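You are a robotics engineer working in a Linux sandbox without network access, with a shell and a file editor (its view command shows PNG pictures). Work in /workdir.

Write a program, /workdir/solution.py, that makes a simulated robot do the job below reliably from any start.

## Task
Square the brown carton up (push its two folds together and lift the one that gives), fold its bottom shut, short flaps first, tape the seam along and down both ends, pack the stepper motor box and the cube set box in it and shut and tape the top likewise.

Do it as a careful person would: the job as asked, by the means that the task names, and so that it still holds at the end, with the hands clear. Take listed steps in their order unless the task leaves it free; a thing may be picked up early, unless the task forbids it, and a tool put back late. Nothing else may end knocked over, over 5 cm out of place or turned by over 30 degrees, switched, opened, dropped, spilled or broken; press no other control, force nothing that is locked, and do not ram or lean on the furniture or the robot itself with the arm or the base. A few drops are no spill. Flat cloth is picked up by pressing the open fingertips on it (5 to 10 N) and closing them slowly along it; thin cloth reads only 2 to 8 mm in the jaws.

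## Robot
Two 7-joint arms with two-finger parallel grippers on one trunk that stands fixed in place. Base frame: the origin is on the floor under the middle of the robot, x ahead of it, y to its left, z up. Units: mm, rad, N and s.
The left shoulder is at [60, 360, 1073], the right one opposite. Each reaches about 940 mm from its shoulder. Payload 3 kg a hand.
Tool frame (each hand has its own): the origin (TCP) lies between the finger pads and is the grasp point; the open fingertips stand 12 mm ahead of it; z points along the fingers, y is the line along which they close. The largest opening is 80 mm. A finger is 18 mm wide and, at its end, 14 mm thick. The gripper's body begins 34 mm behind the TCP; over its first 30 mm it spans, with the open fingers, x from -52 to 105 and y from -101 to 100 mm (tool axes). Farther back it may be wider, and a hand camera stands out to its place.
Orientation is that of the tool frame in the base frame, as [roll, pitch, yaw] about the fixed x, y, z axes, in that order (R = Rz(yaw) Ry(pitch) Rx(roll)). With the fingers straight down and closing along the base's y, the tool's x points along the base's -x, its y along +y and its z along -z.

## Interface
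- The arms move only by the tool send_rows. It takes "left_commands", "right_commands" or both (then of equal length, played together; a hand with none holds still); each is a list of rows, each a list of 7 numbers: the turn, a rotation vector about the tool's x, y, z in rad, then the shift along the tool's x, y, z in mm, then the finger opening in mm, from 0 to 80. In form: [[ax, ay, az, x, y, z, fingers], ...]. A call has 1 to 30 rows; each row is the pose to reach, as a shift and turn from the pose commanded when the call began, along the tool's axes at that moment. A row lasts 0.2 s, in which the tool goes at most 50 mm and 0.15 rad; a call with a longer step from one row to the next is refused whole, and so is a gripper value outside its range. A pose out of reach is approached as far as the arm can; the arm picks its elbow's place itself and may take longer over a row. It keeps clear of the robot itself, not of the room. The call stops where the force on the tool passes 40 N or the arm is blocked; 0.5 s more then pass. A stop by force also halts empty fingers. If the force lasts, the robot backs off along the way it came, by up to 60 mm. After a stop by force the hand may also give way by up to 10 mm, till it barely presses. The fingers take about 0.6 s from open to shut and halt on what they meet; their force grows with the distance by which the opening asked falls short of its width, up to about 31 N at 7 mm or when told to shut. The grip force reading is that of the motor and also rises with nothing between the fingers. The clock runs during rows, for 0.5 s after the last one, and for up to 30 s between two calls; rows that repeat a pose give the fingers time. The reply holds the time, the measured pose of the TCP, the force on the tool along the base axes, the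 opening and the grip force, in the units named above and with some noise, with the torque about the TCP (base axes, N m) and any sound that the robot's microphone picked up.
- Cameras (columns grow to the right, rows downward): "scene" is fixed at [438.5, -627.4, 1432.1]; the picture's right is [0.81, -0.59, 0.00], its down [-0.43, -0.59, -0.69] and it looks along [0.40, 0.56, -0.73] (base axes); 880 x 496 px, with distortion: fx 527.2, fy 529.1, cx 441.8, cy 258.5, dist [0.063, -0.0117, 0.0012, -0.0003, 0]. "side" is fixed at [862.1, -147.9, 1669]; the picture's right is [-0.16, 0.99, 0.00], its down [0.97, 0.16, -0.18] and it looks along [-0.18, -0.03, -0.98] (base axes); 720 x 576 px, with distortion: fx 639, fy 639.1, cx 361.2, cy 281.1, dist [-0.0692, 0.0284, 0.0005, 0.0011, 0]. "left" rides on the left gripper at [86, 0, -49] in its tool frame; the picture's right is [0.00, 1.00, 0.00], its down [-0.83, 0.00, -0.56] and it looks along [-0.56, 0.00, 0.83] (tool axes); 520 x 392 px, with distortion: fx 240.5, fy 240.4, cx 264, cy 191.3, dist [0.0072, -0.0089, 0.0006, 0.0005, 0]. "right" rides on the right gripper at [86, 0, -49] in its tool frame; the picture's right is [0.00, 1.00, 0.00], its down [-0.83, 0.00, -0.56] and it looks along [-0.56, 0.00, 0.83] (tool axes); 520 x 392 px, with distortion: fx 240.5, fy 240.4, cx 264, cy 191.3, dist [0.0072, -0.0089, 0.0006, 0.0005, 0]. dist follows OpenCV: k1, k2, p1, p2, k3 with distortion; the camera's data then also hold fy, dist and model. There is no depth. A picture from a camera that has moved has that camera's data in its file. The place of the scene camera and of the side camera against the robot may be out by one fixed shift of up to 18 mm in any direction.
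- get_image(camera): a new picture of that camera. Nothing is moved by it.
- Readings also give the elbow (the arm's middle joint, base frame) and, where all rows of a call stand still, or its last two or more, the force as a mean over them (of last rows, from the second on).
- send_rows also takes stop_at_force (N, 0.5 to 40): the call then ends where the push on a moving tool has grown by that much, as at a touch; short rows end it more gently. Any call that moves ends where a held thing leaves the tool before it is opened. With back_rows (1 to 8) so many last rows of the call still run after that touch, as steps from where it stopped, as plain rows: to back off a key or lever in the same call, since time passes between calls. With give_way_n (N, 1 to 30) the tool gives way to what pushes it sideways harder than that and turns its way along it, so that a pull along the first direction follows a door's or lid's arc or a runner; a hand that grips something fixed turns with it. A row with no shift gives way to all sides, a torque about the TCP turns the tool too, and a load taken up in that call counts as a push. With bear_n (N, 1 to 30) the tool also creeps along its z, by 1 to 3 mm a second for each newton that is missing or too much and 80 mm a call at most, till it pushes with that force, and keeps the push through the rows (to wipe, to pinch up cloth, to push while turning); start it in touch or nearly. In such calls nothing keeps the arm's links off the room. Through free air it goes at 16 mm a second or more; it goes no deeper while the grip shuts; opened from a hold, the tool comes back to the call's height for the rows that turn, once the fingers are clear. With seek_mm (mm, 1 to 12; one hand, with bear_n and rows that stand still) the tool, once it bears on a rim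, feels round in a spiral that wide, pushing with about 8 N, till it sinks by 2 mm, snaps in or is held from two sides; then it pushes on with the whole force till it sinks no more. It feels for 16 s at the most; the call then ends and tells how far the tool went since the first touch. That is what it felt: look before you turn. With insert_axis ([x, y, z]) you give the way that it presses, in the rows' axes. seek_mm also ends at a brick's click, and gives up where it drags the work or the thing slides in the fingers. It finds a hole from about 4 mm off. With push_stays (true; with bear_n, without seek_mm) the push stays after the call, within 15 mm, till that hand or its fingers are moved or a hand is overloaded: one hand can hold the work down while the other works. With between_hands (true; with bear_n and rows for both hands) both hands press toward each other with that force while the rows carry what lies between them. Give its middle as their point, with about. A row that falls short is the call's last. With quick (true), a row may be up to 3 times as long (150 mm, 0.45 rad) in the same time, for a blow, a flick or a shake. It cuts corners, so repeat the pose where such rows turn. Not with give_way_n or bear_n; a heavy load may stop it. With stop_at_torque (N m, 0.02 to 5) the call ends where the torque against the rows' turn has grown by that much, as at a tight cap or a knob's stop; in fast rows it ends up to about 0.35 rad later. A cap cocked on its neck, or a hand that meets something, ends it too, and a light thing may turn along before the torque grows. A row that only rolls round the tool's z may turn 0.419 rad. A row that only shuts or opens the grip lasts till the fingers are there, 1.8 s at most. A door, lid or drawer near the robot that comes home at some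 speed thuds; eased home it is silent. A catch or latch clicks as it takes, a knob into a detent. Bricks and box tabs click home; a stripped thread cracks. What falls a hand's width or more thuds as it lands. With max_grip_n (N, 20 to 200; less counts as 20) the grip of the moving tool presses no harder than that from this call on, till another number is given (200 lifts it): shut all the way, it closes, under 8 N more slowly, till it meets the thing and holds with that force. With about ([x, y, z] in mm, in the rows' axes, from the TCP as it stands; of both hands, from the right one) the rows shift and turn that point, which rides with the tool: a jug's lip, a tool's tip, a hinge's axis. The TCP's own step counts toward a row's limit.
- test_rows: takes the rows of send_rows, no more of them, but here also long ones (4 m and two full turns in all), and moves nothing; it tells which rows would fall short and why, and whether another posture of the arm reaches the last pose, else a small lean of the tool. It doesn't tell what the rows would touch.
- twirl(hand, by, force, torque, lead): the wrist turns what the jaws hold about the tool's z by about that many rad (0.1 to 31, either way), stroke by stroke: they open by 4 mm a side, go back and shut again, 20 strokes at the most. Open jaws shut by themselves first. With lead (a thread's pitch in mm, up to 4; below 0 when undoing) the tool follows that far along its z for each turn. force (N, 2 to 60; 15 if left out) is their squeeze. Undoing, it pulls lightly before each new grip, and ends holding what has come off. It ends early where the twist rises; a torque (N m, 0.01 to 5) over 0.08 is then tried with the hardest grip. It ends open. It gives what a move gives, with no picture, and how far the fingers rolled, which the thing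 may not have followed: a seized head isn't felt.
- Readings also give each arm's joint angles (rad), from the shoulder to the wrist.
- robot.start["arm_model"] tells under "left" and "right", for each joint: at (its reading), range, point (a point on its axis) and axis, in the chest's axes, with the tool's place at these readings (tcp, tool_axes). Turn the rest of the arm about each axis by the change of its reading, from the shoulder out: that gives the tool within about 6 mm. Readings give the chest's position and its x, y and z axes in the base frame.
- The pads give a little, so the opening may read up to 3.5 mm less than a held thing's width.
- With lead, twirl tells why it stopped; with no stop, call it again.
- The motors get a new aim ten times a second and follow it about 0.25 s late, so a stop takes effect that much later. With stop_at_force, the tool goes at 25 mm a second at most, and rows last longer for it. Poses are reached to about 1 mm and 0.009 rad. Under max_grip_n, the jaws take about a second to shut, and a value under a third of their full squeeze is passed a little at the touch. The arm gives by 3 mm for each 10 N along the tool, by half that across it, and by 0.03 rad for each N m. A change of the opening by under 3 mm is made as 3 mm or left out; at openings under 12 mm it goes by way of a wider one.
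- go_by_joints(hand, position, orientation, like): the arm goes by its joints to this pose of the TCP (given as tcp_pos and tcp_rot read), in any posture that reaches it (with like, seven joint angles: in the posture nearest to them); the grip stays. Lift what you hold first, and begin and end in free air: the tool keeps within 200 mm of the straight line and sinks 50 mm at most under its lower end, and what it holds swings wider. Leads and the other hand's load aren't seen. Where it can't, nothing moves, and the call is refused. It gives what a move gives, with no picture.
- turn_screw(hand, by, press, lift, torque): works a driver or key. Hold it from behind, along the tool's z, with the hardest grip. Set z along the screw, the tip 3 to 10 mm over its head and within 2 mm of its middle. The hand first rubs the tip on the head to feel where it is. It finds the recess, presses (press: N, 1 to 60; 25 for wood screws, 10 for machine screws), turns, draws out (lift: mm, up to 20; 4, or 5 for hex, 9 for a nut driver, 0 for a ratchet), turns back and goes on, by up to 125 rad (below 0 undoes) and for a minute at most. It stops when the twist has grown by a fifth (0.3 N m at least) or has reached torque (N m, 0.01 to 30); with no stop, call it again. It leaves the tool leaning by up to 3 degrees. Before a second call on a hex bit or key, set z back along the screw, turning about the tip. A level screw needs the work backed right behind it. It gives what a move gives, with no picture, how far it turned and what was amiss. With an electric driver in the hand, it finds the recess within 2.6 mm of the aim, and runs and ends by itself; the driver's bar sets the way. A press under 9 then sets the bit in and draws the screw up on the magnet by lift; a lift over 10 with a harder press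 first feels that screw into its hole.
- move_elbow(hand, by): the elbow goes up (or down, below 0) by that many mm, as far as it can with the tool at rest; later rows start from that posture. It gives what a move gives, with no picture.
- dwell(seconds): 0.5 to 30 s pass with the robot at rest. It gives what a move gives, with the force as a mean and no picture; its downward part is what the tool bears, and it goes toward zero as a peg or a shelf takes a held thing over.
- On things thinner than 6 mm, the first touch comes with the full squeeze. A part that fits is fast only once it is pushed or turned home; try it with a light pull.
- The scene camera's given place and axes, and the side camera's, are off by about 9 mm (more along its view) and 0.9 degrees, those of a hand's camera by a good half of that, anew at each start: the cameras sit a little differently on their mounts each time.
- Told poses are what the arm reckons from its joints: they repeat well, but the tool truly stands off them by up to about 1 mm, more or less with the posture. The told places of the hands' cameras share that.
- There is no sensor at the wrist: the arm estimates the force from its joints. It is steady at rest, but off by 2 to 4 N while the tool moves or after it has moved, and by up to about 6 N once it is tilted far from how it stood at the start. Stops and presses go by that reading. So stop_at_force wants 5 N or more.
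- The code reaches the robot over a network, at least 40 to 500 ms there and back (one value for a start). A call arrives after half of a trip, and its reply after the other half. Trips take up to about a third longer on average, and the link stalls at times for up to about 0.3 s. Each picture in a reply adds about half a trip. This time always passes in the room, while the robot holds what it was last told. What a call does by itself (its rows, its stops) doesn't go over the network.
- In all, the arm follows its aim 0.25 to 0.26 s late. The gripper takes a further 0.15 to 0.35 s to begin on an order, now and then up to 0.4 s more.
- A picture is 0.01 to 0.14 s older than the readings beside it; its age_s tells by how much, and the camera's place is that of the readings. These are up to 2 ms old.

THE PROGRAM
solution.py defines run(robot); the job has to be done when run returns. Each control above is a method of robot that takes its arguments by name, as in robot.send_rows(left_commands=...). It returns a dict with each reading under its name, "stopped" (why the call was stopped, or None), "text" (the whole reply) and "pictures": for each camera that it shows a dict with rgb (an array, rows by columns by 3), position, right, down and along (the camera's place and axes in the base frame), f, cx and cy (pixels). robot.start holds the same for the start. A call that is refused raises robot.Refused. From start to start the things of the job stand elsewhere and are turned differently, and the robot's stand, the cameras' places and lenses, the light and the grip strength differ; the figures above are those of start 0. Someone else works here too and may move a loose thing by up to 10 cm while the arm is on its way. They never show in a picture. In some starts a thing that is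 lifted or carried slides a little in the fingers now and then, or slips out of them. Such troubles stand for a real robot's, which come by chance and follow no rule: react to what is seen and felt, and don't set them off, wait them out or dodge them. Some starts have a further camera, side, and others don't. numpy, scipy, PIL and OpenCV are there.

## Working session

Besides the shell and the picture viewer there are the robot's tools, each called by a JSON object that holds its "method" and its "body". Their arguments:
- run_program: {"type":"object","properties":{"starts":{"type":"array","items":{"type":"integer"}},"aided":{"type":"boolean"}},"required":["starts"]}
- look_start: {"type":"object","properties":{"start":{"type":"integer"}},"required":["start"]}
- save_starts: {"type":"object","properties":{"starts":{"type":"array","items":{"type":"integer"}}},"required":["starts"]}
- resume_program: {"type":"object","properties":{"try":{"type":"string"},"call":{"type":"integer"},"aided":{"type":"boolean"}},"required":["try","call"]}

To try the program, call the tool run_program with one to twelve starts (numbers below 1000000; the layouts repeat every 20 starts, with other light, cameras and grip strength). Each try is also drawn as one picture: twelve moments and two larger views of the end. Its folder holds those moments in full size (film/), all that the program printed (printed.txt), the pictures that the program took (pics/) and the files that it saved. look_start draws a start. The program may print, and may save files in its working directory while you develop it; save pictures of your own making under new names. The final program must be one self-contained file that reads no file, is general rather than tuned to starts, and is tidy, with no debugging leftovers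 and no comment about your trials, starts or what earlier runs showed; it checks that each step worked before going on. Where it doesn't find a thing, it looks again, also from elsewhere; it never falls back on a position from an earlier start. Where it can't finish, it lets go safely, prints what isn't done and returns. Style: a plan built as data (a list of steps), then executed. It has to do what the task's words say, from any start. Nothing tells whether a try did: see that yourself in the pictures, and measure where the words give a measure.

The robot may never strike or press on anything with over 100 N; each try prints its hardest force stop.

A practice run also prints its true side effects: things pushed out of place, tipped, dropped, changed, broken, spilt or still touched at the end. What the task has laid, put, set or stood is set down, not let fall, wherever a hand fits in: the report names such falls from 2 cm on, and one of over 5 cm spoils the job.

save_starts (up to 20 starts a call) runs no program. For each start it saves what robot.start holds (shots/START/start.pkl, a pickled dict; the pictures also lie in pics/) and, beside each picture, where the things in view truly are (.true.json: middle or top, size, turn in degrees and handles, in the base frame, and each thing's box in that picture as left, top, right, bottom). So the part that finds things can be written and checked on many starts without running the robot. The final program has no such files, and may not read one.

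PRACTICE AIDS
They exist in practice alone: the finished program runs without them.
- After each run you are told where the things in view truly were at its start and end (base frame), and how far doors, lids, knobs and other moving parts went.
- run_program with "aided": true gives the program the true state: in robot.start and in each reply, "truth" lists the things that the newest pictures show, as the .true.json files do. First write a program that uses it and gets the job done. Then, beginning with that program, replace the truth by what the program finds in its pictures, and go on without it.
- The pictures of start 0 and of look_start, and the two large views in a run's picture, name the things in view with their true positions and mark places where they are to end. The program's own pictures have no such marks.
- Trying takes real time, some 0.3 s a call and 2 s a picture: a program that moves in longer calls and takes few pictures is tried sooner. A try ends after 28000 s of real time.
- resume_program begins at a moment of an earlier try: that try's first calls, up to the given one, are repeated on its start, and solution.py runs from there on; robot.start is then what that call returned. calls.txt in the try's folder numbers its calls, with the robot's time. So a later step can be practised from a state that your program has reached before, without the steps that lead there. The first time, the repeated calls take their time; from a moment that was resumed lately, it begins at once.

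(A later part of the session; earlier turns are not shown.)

```bash
cd /workdir; ls -la . fin exp src dev tmp | head -150
```

```text
.:
total 92
drwxr-xr-x 11 agent agent 4096 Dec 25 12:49 .
drwxr-xr-x 22 root  root  4096 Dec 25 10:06 ..
-rw-r--r--  1 agent agent  360 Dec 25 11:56 crop.py
drwxr-xr-x  2 agent agent 4096 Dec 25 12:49 dev
-rw-r--r--  1 agent agent 3380 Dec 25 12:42 dry.py
drwxr-xr-x  2 agent agent 4096 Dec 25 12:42 exp
drwxr-xr-x  2 agent agent 4096 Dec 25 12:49 fin
-rw-r--r--  1 agent agent  788 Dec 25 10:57 loc.py
-rwxr-xr-x  1 agent agent   44 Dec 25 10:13 mk.sh
-rw-r--r--  1 agent agent  581 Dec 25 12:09 mkst.py
-rw-r--r--  1 agent agent  681 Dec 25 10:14 mont.py
drwxr-xr-x  2 agent agent 4096 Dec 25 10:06 pics
drwxr-xr-x 38 agent agent 4096 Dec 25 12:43 runs
drwxr-xr-x 22 agent agent 4096 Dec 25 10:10 shots
-rw-r--r--  1 agent agent 7355 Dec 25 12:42 solution.py
drwxr-xr-x  2 agent agent 4096 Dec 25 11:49 src
drwxr-xr-x  3 agent agent 4096 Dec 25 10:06 start0
drwxr-xr-x  2 agent agent 4096 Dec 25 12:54 tmp
-rw-r--r--  1 agent agent 2170 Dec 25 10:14 vis.py

dev:
total 12
drwxr-xr-x  2 agent agent 4096 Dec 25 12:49 .
drwxr-xr-x 11 agent agent 4096 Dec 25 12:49 ..
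-rw-r--r--  1 agent agent 1416 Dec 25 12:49 off.py

exp:
total 132
drwxr-xr-x  2 agent agent 4096 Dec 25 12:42 .
drwxr-xr-x 11 agent agent 4096 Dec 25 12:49 ..
-rw-r--r--  1 agent agent  917 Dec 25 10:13 e1.py
-rw-r--r--  1 agent agent 1293 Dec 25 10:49 e10.py
-rw-r--r--  1 agent agent 1975 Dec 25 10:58 e11.py
-rw-r--r--  1 agent agent 1108 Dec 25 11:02 e12.py
-rw-r--r--  1 agent agent 1338 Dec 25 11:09 e13.py
-rw-r--r--  1 agent agent 1822 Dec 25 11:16 e14.py
-rw-r--r--  1 agent agent 2244 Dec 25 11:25 e15.py
-rw-r--r--  1 agent agent 2111 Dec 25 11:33 e16.py
-rw-r--r--  1 agent agent 1924 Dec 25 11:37 e17.py
-rw-r--r--  1 agent agent  786 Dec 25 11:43 e18.py
-rw-r--r--  1 agent agent 1335 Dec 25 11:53 e19.py
-rw-r--r--  1 agent agent 1196 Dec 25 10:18 e2.py
-rw-r--r--  1 agent agent 1560 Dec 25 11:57 e20.py
-rw-r--r--  1 agent agent 1054 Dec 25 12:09 e21.py
-rw-r--r--  1 agent agent 3446 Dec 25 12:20 e22.py
-rw-r--r--  1 agent agent  617 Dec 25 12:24 e23.py
-rw-r--r--  1 agent agent 2899 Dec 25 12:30 e24.py
-rw-r--r--  1 agent agent 1435 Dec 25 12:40 e25.py
-rw-r--r--  1 agent agent 1578 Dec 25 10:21 e3.py
-rw-r--r--  1 agent agent 1153 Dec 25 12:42 e30.py
-rw-r--r--  1 agent agent  857 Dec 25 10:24 e4.py
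-rw-r--r--  1 agent agent 1696 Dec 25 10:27 e5.py
-rw-r--r--  1 agent agent 1348 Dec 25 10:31 e6.py
-rw-r--r--  1 agent agent  506 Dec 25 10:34 e7.py
-rw-r--r--  1 agent agent 1788 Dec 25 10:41 e8.py
-rw-r--r--  1 agent agent  680 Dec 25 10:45 e9.py
-rw-r--r--  1 agent agent 2854 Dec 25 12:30 fl.py
-rw-r--r--  1 agent agent  483 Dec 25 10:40 gun.py
-rw-r--r--  1 agent agent 1403 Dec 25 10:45 sq.py
-rw-r--r--  1 agent agent 1153 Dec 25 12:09 tn.py
-rw-r--r--  1 agent agent 1403 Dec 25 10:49 up.py

fin:
total 32
drwxr-xr-x  2 agent agent  4096 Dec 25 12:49 .
drwxr-xr-x 11 agent agent  4096 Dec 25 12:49 ..
-rw-r--r--  1 agent agent  2186 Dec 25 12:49 a_head.py
-rw-r--r--  1 agent agent  3797 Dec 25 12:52 b_models.py
-rw-r--r--  1 agent agent 15073 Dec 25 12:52 c_vision.py

src:
total 24
drwxr-xr-x  2 agent agent 4096 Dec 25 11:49 .
drwxr-xr-x 11 agent agent 4096 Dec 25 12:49 ..
-rw-r--r--  1 agent agent 6202 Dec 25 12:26 base0.py
-rw-r--r--  1 agent agent 2553 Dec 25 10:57 geo.py
-rw-r--r--  1 agent agent 2035 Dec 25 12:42 kin.py

tmp:
total 20128
drwxr-xr-x  2 agent agent    4096 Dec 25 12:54 .
drwxr-xr-x 11 agent agent    4096 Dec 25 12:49 ..
-rw-r--r--  1 agent agent  970729 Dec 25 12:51 a.png
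-rw-r--r--  1 agent agent  673867 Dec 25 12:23 b.png
-rw-r--r--  1 agent agent    1158 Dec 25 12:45 col.py
-rw-r--r--  1 agent agent     627 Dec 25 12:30 end.pkl
-rw-r--r--  1 agent agent    1278 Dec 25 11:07 k1.py
-rw-r--r--  1 agent agent     750 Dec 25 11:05 lay.py
-rw-r--r--  1 agent agent  256292 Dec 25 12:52 m.png
-rw-r--r--  1 agent agent 2144681 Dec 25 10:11 m0.png
-rw-r--r--  1 agent agent 2201457 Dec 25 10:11 m1.png
-rw-r--r--  1 agent agent  479429 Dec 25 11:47 m2.png
-rw-r--r--  1 agent agent 2320281 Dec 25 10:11 m3.png
-rw-r--r--  1 agent agent 2423762 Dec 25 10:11 m4.png
-rw-r--r--  1 agent agent     741 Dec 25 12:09 o2.py
-rw-r--r--  1 agent agent    1185 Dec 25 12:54 opt.py
-rw-r--r--  1 agent agent     894 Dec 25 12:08 ov.py
-rw-r--r--  1 agent agent 5128362 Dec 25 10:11 side.png
-rw-r--r--  1 agent agent     426 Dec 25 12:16 st.pkl
-rw-r--r--  1 agent agent     627 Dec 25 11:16 st14.pkl
-rw-r--r--  1 agent agent    1133 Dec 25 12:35 t1.py
-rw-r--r--  1 agent agent     678 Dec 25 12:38 t2.py
-rw-r--r--  1 agent agent     401 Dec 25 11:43 v.py
-rw-r--r--  1 agent agent    1313 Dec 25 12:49 v1.py
-rw-r--r--  1 agent agent    1111 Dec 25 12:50 v2.py
-rw-r--r--  1 agent agent     636 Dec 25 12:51 v3.py
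-rw-r--r--  1 agent agent     459 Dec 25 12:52 v4.py
-rw-r--r--  1 agent agent     467 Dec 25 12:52 v5.py
-rw-r--r--  1 agent agent 2907203 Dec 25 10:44 z.png
-rw-r--r--  1 agent agent 1005413 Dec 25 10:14 z2.png
```

```bash
cd /workdir; cat fin/a_head.py fin/b_models.py
```

```text
"""Square a flat carton, shut and tape its bottom, pack two boxes in it, shut and tape its top.

Things are found with the two hand cameras, by fitting their shapes to coloured outlines.
The job is the list PLAN at the end of the file. Lengths are in mm, angles in degrees.
"""
import itertools

import cv2
import numpy as np
from scipy.optimize import least_squares
from scipy.spatial.transform import Rotation


class Trouble(Exception):
    """A step did not go as meant; it may be tried again."""


class Hopeless(Exception):
    """A step cannot be done at all."""


# ---------------------------------------------------------------- geometry

X, Y, Z = np.eye(3)


def unit(v):
    return np.asarray(v, float) / np.linalg.norm(v)


def sin_cos(angle):
    return np.sin(np.radians(angle)), np.cos(np.radians(angle))


def wrap(angle, period=360):
    return (angle + period / 2) % period - period / 2


def heading(yaw):
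    s, c = sin_cos(yaw)
    return np.array([c, s, 0.0])


def yaw_of(v):
    return np.degrees(np.arctan2(v[1], v[0]))


def turn(axis, angle):
    return Rotation.from_rotvec(unit(axis) * np.radians(angle)).as_matrix()


def pose(position, rotation=np.eye(3)):
    T = np.eye(4)
    T[:3, :3], T[:3, 3] = rotation, position
    return T


def moved(T, by):
    return pose(T[:3, 3] + by, T[:3, :3])


def carry(T, points):
    return np.asarray(points) @ T[:3, :3].T + T[:3, 3]


def facing(z, x):
    """Axes with this z, and with their x as near to the given one as may be."""
    z = unit(z)
    y = unit(np.cross(z, x))
    return np.column_stack([np.cross(y, z), y, z])


def leaning(side, lean=0):
    """Fingers down with the camera on this side, and the wrist leant over to it."""
    s, c = sin_cos(lean)
    return facing(-Z * c - unit(side) * s, unit(side) * c - Z * s)


def apart(A, B):
    angle = Rotation.from_matrix(A[:3, :3].T @ B[:3, :3]).magnitude()
    return np.linalg.norm(A[:3, 3] - B[:3, 3]), angle


def between(A, B, share):
    spin = Rotation.from_matrix(A[:3, :3].T @ B[:3, :3]).as_rotvec()
    return pose(A[:3, 3] + share * (B[:3, 3] - A[:3, 3]),
                A[:3, :3] @ Rotation.from_rotvec(spin * share).as_matrix())


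# ---------------------------------------------------------------- shapes: lists of convex parts

LENGTH, WIDTH, BOARD, FLAP = 200.0, 140.0, 3.2, 70.5
LONG_HINGE, SHORT_HINGE = 45.7, 41.8        # from the middle of the walls to the flaps' creases
FLAT = 2.3                                  # the angle between the walls of the flat carton
STEPPER, CUBE = 'stepper motor box', 'cube set box'
BOX_SIZE = {STEPPER: (70.0, 50.0, 50.0), CUBE: (80.0, 55.0, 30.0)}
BOX_COLOUR = {STEPPER: 'blue', CUBE: 'green'}
ROLLER = np.array([141.5, -50.5, 0.0])      # in the gun's frame, whose x runs from handle to nose
GUN_HEIGHT = 29.0                           # of that frame over the bench
CORNERS = np.array(list(itertools.product((-1.0, 1.0), repeat=3)))


def block(xs, ys, zs):
    return np.array(list(itertools.product(xs, ys, zs)), float)


def disc(x, y, zs, radius):
    rim = np.linspace(0, 2 * np.pi, 24, endpoint=False)
    return np.array([[x + radius * np.cos(a), y + radius * np.sin(a), z] for a in rim for z in zs])


def placed(T, parts):
    return [carry(T, part) for part in parts]


def carton_shape(wall=90.0, upper=(0, 0, 0, 0), lower=(0, 0, 0, 0)):
    """The carton about its middle, with the long walls along x and the flaps at the ends of z.

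    Flaps are listed by their side (-y, +x, +y, -x); 0 is straight out and 90 is shut."""
    s, c = sin_cos(wall)
    long, short = X * LENGTH / 2, np.array([c, s, 0]) * WIDTH / 2
    parts = []
    for i, (middle, along) in enumerate(((-short, long), (long, short), (short, -long), (-long, -short))):
        way = unit(along)
        out = np.array([way[1], -way[0], 0])
        middle, hinge = middle + out * BOARD / 2, (LONG_HINGE, SHORT_HINGE)[i % 2]
        parts.append(middle + CORNERS @ [along, out * BOARD / 2, Z * hinge])
        for end, angles in ((Z, upper), (-Z, lower)):
            s, c = sin_cos(angles[i])
            reach = (end * c - out * s) * FLAP / 2
            parts.append(middle + end * hinge + reach
                         + CORNERS @ [along - 3.5 * way, (out * c + end * s) * BOARD / 2, reach])
    return parts


def lying_carton(bench, x, y, yaw, wall):
    """On a long wall, with yaw from the low fold to the high one; z is toward its bottom."""
    way = heading(yaw)
    middle = [x, y, bench + BOARD + WIDTH / 2 * sin_cos(wall)[0]]
    return placed(pose(middle, facing(np.cross(way, Z), way)), carton_shape(wall))


def box_shape(bench, x, y, yaw, size):
    return placed(pose([x, y, bench + size[2] / 2], turn(Z, yaw)), [CORNERS * size / 2])


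GUN_RED = [block((-150.5, -24), (-26.5, -7), (-10.5, 15)), disc(36.2, 10, (25.3,), 36.4)]
GUN_BODY = [block((-152, -24), (-28, -6), (-15, 16)), block((-30, 154), (-63, 65), (-29, 26))]


def finger_shape(opening):
    return [block((-9, 9), (s * opening / 2, s * (opening / 2 + thick)), zs)
            for s in (-1, 1) for thick, zs in ((14, (-8, 12)), (19, (-20, -8)), (26, (-36, -20)))]


def hand_shape(opening):
    return finger_shape(opening) + [block((-24, 24), (-101, 101), (-100, -35)),
                                    block((-52, -20), (-15, 15), (-85, -45)),
                                    block((20, 106), (-17, 17), (-85, -47))]


def clearance(parts, others):
    """A lower bound of the gap between two sets of blocks; below 0 where they overlap."""
    least = np.inf
    for a, b in itertools.product(parts, others):
        edges = [part[[4, 2, 1]] - part[0] for part in (a, b)]
        ways = np.vstack([*edges, np.cross(edges[0][:, None], edges[1][None]).reshape(-1, 3)])
        size = np.linalg.norm(ways, axis=1)
        ways = ways[size > 1e-6] / size[size > 1e-6, None]
        p, q = a @ ways.T, b @ ways.T
        least = min(least, np.maximum(p.min(0) - q.max(0), q.min(0) - p.max(0)).max())
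    return least
```

```bash
cd /workdir; cat fin/c_vision.py
```

```text
# ---------------------------------------------------------------- seeing

CAMERA_PLACE = np.array([86.0, 0.0, -49.0])     # in the tool frame
CAMERA_AXES = np.column_stack([[0, 1, 0], [-0.8262, 0, -0.5634], [-0.5634, 0, 0.8262]])
CARD_TINT = np.array([0.17, -0.19])             # log(red / green), log(blue / green), less the bench's


def looking(eye, target):
    """The tool pose that has its camera at eye and the target in mid picture, fingers down."""
    along = unit(np.subtract(target, eye))
    right = unit(np.cross(along, -Z))
    R = np.column_stack([right, np.cross(along, right), along]) @ CAMERA_AXES.T
    return pose(eye - R @ CAMERA_PLACE, R)


def orbit(target, azimuth, elevation, distance):
    s, c = sin_cos(elevation)
    return looking(target + distance * (heading(azimuth) * c + Z * s), target)


class Camera:
    """What has been learnt of a hand camera: how it sits on its mount, and its colour cast."""

    def __init__(self):
        self.mount = np.eye(4)
        self.bench_tint = None


class View:
    """One picture of a hand camera."""

    def __init__(self, picture, camera, tool, opening):
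        self.camera, self.tool, self.layers = camera, tool, {}
        self.lens = np.array([[picture['f'], 0, picture['cx']], [0, picture['fy'], picture['cy']], [0, 0, 1]])
        self.told = pose(picture['position'], Rotation.from_matrix(
            np.column_stack([picture['right'], picture['down'], picture['along']])).as_matrix())
        rgb = cv2.undistort(picture['rgb'], self.lens, np.array(picture['dist'], float))
        light = np.log(cv2.GaussianBlur(rgb.astype(np.float32), (0, 0), 0.7) + 4)
        self.tint = light[..., [0, 2]] - light[..., [1]]
        self.light = light.mean(2)
        hidden = cv2.dilate(self.mask(placed(tool, finger_shape(opening))), np.ones((27, 27), np.uint8))
        self.usable = np.pad(1 - hidden[5:-5, 5:-5], 5).astype(np.float32)

    def project(self, points):
        T = self.told @ self.camera.mount
        local = (points - T[:3, 3]) @ T[:3, :3] @ self.lens.T
        return local[..., :2] / np.maximum(local[..., 2:], 8.0)

    def mask(self, parts):
        image = np.zeros(self.light.shape, np.uint8)
        for part in parts:
            corners = np.clip(self.project(part), -3000, 3000)
            cv2.fillConvexPoly(image, cv2.convexHull(np.round(corners * 8).astype(np.int32)), 1, shift=3)
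        return image

    def layer(self, colour):
        """How far each pixel has this colour, from 0 to 1."""
        if colour not in self.layers:
            red, blue = np.moveaxis(self.tint - self.camera.bench_tint, 2, 0)
            brown = (red * CARD_TINT[0] + blue * CARD_TINT[1]) / (CARD_TINT @ CARD_TINT)
            off = np.abs(red * CARD_TINT[1] - blue * CARD_TINT[0]) / (CARD_TINT @ CARD_TINT)
            if colour == 'blue':
                share = self.solid((blue - red > 0.65) & (blue > 0.1 - 0.9 * red), blue - red, 0.09)
            elif colour == 'green':
                share = self.solid((red < -0.2) & (blue < 0.1 - 0.9 * red), -red - blue / 2, 0.06)
            else:
                share = {'card': np.where(off < 0.4 + 0.35 * brown, (brown - 0.1) / 0.9, 0),
                         'bench': 2 - np.hypot(red, blue) / 0.04,
                         'tape': np.where(red < -blue, (-blue - 0.45) / 0.25, 0),
                         'red': (red + blue - 0.15) / 0.6 * (red > 0.2)}[colour]
            self.layers[colour] = np.clip(share, 0, 1).astype(np.float32)
        return self.layers[colour]

    def solid(self, strong, strength, faint):
        """A box's whole face: its strong colour, the thin rims of it round the white labels, and those."""
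        ridges = cv2.morphologyEx(strength.astype(np.float32), cv2.MORPH_TOPHAT, np.ones((7, 7), np.uint8))
        blobs = (strong | (ridges > faint) & (strength > 1.3 * faint) & (self.light > 3.8)).astype(np.uint8)
        count, labels = cv2.connectedComponents(blobs)
        solid = np.zeros(blobs.shape, np.uint8)
        for label in np.flatnonzero(np.bincount(labels[strong], minlength=count) > 15):
            core = np.argwhere(strong & (labels == label))
            points = np.argwhere(labels == label)
            points = points[np.hypot(*(points - core.mean(0)).T) < 1.2 * np.hypot(*np.ptp(core, axis=0))]
            cv2.fillConvexPoly(solid, cv2.convexHull(points[:, ::-1].astype(np.int32)), 1)
        return cv2.GaussianBlur(solid.astype(np.float32), (0, 0), 0.6)


def sample(image, pixels):
    pixels = pixels.astype(np.float32)
    return cv2.remap(image, pixels[..., 0], pixels[..., 1], cv2.INTER_LINEAR, borderValue=0)


def overlap(parts, views, colour):
    """How well the shape covers the colour and no more: 1 where they agree in all the views."""
    hit = size = spill = rim = 0.0
    for view in views:
        inside = view.mask(parts)
        x, y, w, h = cv2.boundingRect(inside)
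        crop = np.s_[max(y - 8, 0):y + h + 8, max(x - 8, 0):x + w + 8]
        inside, usable, share = inside[crop], view.usable[crop], view.layer(colour)[crop]
        around = (cv2.dilate(inside, np.ones((13, 13), np.uint8)) - inside) * usable
        inside = inside * usable
        hit, size = hit + (share * inside).sum(), size + inside.sum()
        spill, rim = spill + (share * around).sum(), rim + around.sum()
    return hit / (size + 30) - 0.5 * spill / (rim + 30)


def outline_matches(parts, view, colour, reach):
    """Points on the shape's outline, each with the nearby edge of the colour along its normal."""
    starts, ends, shares, normals = [], [], [], []
    corners, first = view.project(np.vstack(parts)), 0
    for part in parts:
        ring = first + cv2.convexHull(corners[first:first + len(part)].astype(np.float32), returnPoints=False)[:, 0]
        first += len(part)
        for i, j in zip(ring, np.roll(ring, -1)):
            edge = corners[j] - corners[i]
            count = int(min(np.hypot(*edge) / 4, 150))
            if count:
                starts, ends = starts + [i] * count, ends + [j] * count
                shares += list((np.arange(count) + 0.5) / count)
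                normals += [unit([edge[1], -edge[0]])] * count
    if not starts:
        return None
    blend = np.zeros((len(starts), len(corners)))
    blend[np.arange(len(starts)), starts] = 1 - np.array(shares)
    blend[np.arange(len(starts)), ends] = shares
    pixels, normals = view.project(blend @ np.vstack(parts)), np.array(normals)
    steps = np.arange(-reach - 3, reach + 3.1, 0.5)
    lines = pixels[:, None] + steps[:, None] * normals[:, None]
    inner = sample(view.mask(parts).astype(np.float32), pixels[:, None] + np.array([[2], [4]]) * normals[:, None])
    bell = np.arange(-6, 7) * np.exp(-np.arange(-6, 7) ** 2 / 14)
    drop = cv2.filter2D(sample(view.layer(colour), lines), -1, -bell[None] / bell[7:].sum())
    drop *= cv2.erode(sample(view.usable, lines), np.ones((1, 13), np.uint8)) > 0.99
    best = 6 + np.argmax((drop * (1 - 0.3 * np.abs(steps) / reach))[:, 6:-6], axis=1)
    before, peak, after = (drop[np.arange(len(best)), best + k] for k in (-1, 0, 1))
    offset = steps[best] + np.clip(0.25 * (after - before) / np.maximum(2 * peak - before - after, 1e-4), -0.5, 0.5)
    shown = (inner.max(1) < 0.3) & (sample(view.usable, pixels[:, None])[:, 0] > 0.99)
    found = shown & (peak > 0.35)
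    return blend[found], normals[found], (pixels + offset[:, None] * normals)[found], shown.sum()


def align(shape, guess, doubt, views, colour, reaches=(14, 8, 4, 3)):
    """Fit the numbers of shape(numbers) to the views; doubt is how far each may be out.

    Returns the numbers and the share of the outline that lies on an edge of the colour."""
    numbers = guess = np.array(guess, float)
    for reach in reaches:
        parts = shape(numbers)
        matches = [(view, *m) for view in views for m in [outline_matches(parts, view, colour, reach)] if m]

        def misses(values):
            corners = np.vstack(shape(values))
            return np.concatenate([((view.project(blend @ corners) - edge) * normals).sum(1)
                                   for view, blend, normals, edge, _ in matches] + [np.zeros(0)])

        def cost(values):
            miss = misses(values)
            return np.r_[miss / (1 + (miss / (reach / 5)) ** 2) ** 0.35, (values - guess) / doubt]

        numbers = least_squares(cost, numbers, x_scale=doubt, max_nfev=15).x
    return numbers, (np.abs(misses(numbers)) < 2).sum() / (sum(m[-1] for m in matches) + 10)


class Plan:
    """The bench seen from above, on a grid."""

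    STEP = 5.0
    xs, ys = np.arange(330, 1150, STEP), np.arange(-850, 600, STEP)

    @classmethod
    def layers(cls, views, colour, height):
        """For each view the colour at this height, and whether the view shows the place."""
        grid = np.stack(np.broadcast_arrays(cls.xs[:, None], cls.ys[None], height), -1)
        pixels = [view.project(grid) for view in views]
        shown = np.array([sample(view.usable, p) > 0.99 for view, p in zip(views, pixels)])
        return np.array([sample(view.layer(colour), p) for view, p in zip(views, pixels)]) * shown, shown

    @classmethod
    def mean(cls, views, colour, height):
        shares, shown = cls.layers(views, colour, height)
        return (shares.sum(0) / (shown.sum(0) + 0.2)).astype(np.float32)

    @classmethod
    def places(cls, image, parts, yaws, count=4):
        """The likeliest (x, y, yaw) of these parts' footprint in a plan image, best first."""
        half = int(np.hypot(*np.vstack(parts)[:, :2].T).max() / cls.STEP) + 6
        found = []
        for yaw in yaws:
            inside = np.zeros((2 * half + 1,) * 2, np.uint8)
            for part in placed(pose([0, 0, 0], turn(Z, yaw)), parts):
                cells = np.round(part[:, 1::-1] / cls.STEP + half).astype(np.int32)
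                cv2.fillConvexPoly(inside, cv2.convexHull(cells), 1)
            around = cv2.dilate(inside, np.ones((9, 9), np.uint8)) - inside
            score = cv2.filter2D(image, -1, inside / inside.sum() - 0.6 * around / around.sum(),
                                 borderType=cv2.BORDER_CONSTANT)
            for _ in range(count):
                i, j = np.unravel_index(score.argmax(), score.shape)
                found.append((score[i, j], cls.xs[i], cls.ys[j], yaw))
                cv2.circle(score, (int(j), int(i)), 14, -1, -1)
        chosen = []
        for _, *place in sorted(found, reverse=True):
            if len(chosen) < count and all(np.hypot(place[0] - p[0], place[1] - p[1]) > 60 for p in chosen):
                chosen.append(place)
        return chosen


def bench_tint(views, height):
    """The commonest pale, warm tint in the space before the robot."""
    grid = np.stack(np.meshgrid(np.arange(560, 1000, 6), np.arange(-550, 350, 6), [height]), -1)[:, :, 0]
    tints = np.vstack([sample(v.tint, v.project(grid))[sample(v.usable, v.project(grid)) > 0.99] for v in views])
    counts, reds, blues = np.histogram2d(*tints.T, bins=(26, 28), range=((-0.09, 0.17), (-0.28, 0.0)))
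    i, j = np.unravel_index(cv2.GaussianBlur(counts, (0, 0), 1).argmax(), counts.shape)
    return np.median(tints[np.hypot(*(tints - [reds[i], blues[j]]).T) < 0.04], axis=0)


def bench_edges(views, bench):
    """x of the bench's near edge and y of its left end."""
    top = (Plan.mean(views, 'bench', bench) > 0.6).astype(np.uint8)
    top = cv2.morphologyEx(top, cv2.MORPH_OPEN, np.ones((5, 5), np.uint8)).astype(bool)
    columns = top[:, (np.abs(Plan.ys) < 300) & top.any(0)]
    near = np.percentile(Plan.xs[columns.argmax(0)], 25)
    rows = top[(Plan.xs > near) & (Plan.xs < near + 280) & top.any(1)]
    return near, np.median(Plan.ys[::-1][rows[:, ::-1].argmax(1)])


def find_flat_carton(views, bench):
    """(x, y, yaw) of the flat carton, or None. Its slots lie nearer to the low fold."""
    def shape(numbers):
        return lying_carton(bench, *numbers, FLAT)

    def slot_light(x, y, yaw):
        T = pose([x, y, bench + 11], turn(Z, yaw))
        lines = [carry(T, block(np.arange(u - 9, u + 10, 1.5), np.r_[-105:-50:5, 55:110:5], [0])).reshape(13, -1, 3)
                 for u in (-30, 30)]
        dark = np.zeros(2)
        for view in views:
            pixels = [view.project(line) for line in lines]
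            if all(sample(view.usable, p).min() > 0.99 for p in pixels):
                dark += [np.mean(np.ptp(sample(view.light, p), axis=0)) for p in pixels]
        return dark

    places = Plan.places(Plan.mean(views, 'card', bench + 8), shape((0, 0, 0)), range(-180, 0, 4), 2)
    fits = [align(shape, place, (30, 30, 10), views, 'card') for place in places]
    (x, y, yaw), fit = max(fits, key=lambda f: f[1])
    if fit < 0.3 or overlap(shape((x, y, yaw)), views, 'card') < 0.6:
        return None
    low, high = slot_light(x, y, yaw)
    return align(shape, (x, y, wrap(yaw if low >= high else yaw + 180)), (10, 10, 3), views, 'card', (5, 3))[0]


def calibrate(cameras, views, bench, carton):
    """Fit the cameras' mounts and the bench's height to the flat carton, seen from all round."""
    def shape(numbers):
        for camera, mount in zip(cameras, numbers[4:].reshape(-1, 6)):
            camera.mount = pose(mount[:3], Rotation.from_rotvec(np.radians(mount[3:])).as_matrix())
        return lying_carton(*numbers[:4], FLAT)

    doubt = np.r_[40, 30, 30, 10, np.tile([4, 4, 4, 0.8, 0.8, 0.8], len(cameras))]
    numbers, fit = align(shape, np.r_[bench, carton, np.zeros(6 * len(cameras))], doubt, views, 'card',
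                         (20, 14, 8, 5, 3, 3))
    shape(numbers)
    return numbers[0], numbers[1:4], fit


def find_box(name, views, bench):
    """(x, y, yaw, size as it stands) of a box, or None."""
    colour, (a, b, c) = BOX_COLOUR[name], BOX_SIZE[name]
    best, score = None, 0.55
    for x, y, _ in Plan.places(Plan.mean(views, colour, bench + c * 0.6), [CORNERS * 28], [0], 3):
        near = [v for v in views if overlap([CORNERS * 15 + [x, y, bench + 20]], [v], colour) > 0.05]
        for size in {(a, b, c), (a, c, b), (b, c, a)} if near else ():
            def shape(numbers):
                return box_shape(bench, *numbers, size)
            for yaw in (0, 45, 90, 135):
                place, fit = align(shape, (x, y, yaw), (40, 40, 60), near, colour, (20, 10, 5, 3))
                worth = (fit + overlap(shape(place), near, colour)) / 2 + 0.03 * (size == (a, b, c))
                if worth > score:
                    best, score = (*place, size), worth
    return best


def find_gun(views, bench):
    """The pose of the tape gun as it lies on the bench, or None."""
    def frame(numbers):
        return pose([*numbers[:2], bench + GUN_HEIGHT], turn(Z, numbers[2]))

    def shape(numbers):
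        return placed(frame(numbers), GUN_RED)

    places = Plan.places(Plan.mean(views, 'red', bench + 45), GUN_RED, range(-180, 180, 6), 2)
    place, fit = max((align(shape, p, (30, 30, 15), views, 'red') for p in places), key=lambda f: f[1])
    return frame(place) if fit > 0.4 and overlap(shape(place), views, 'red') > 0.6 else None
```

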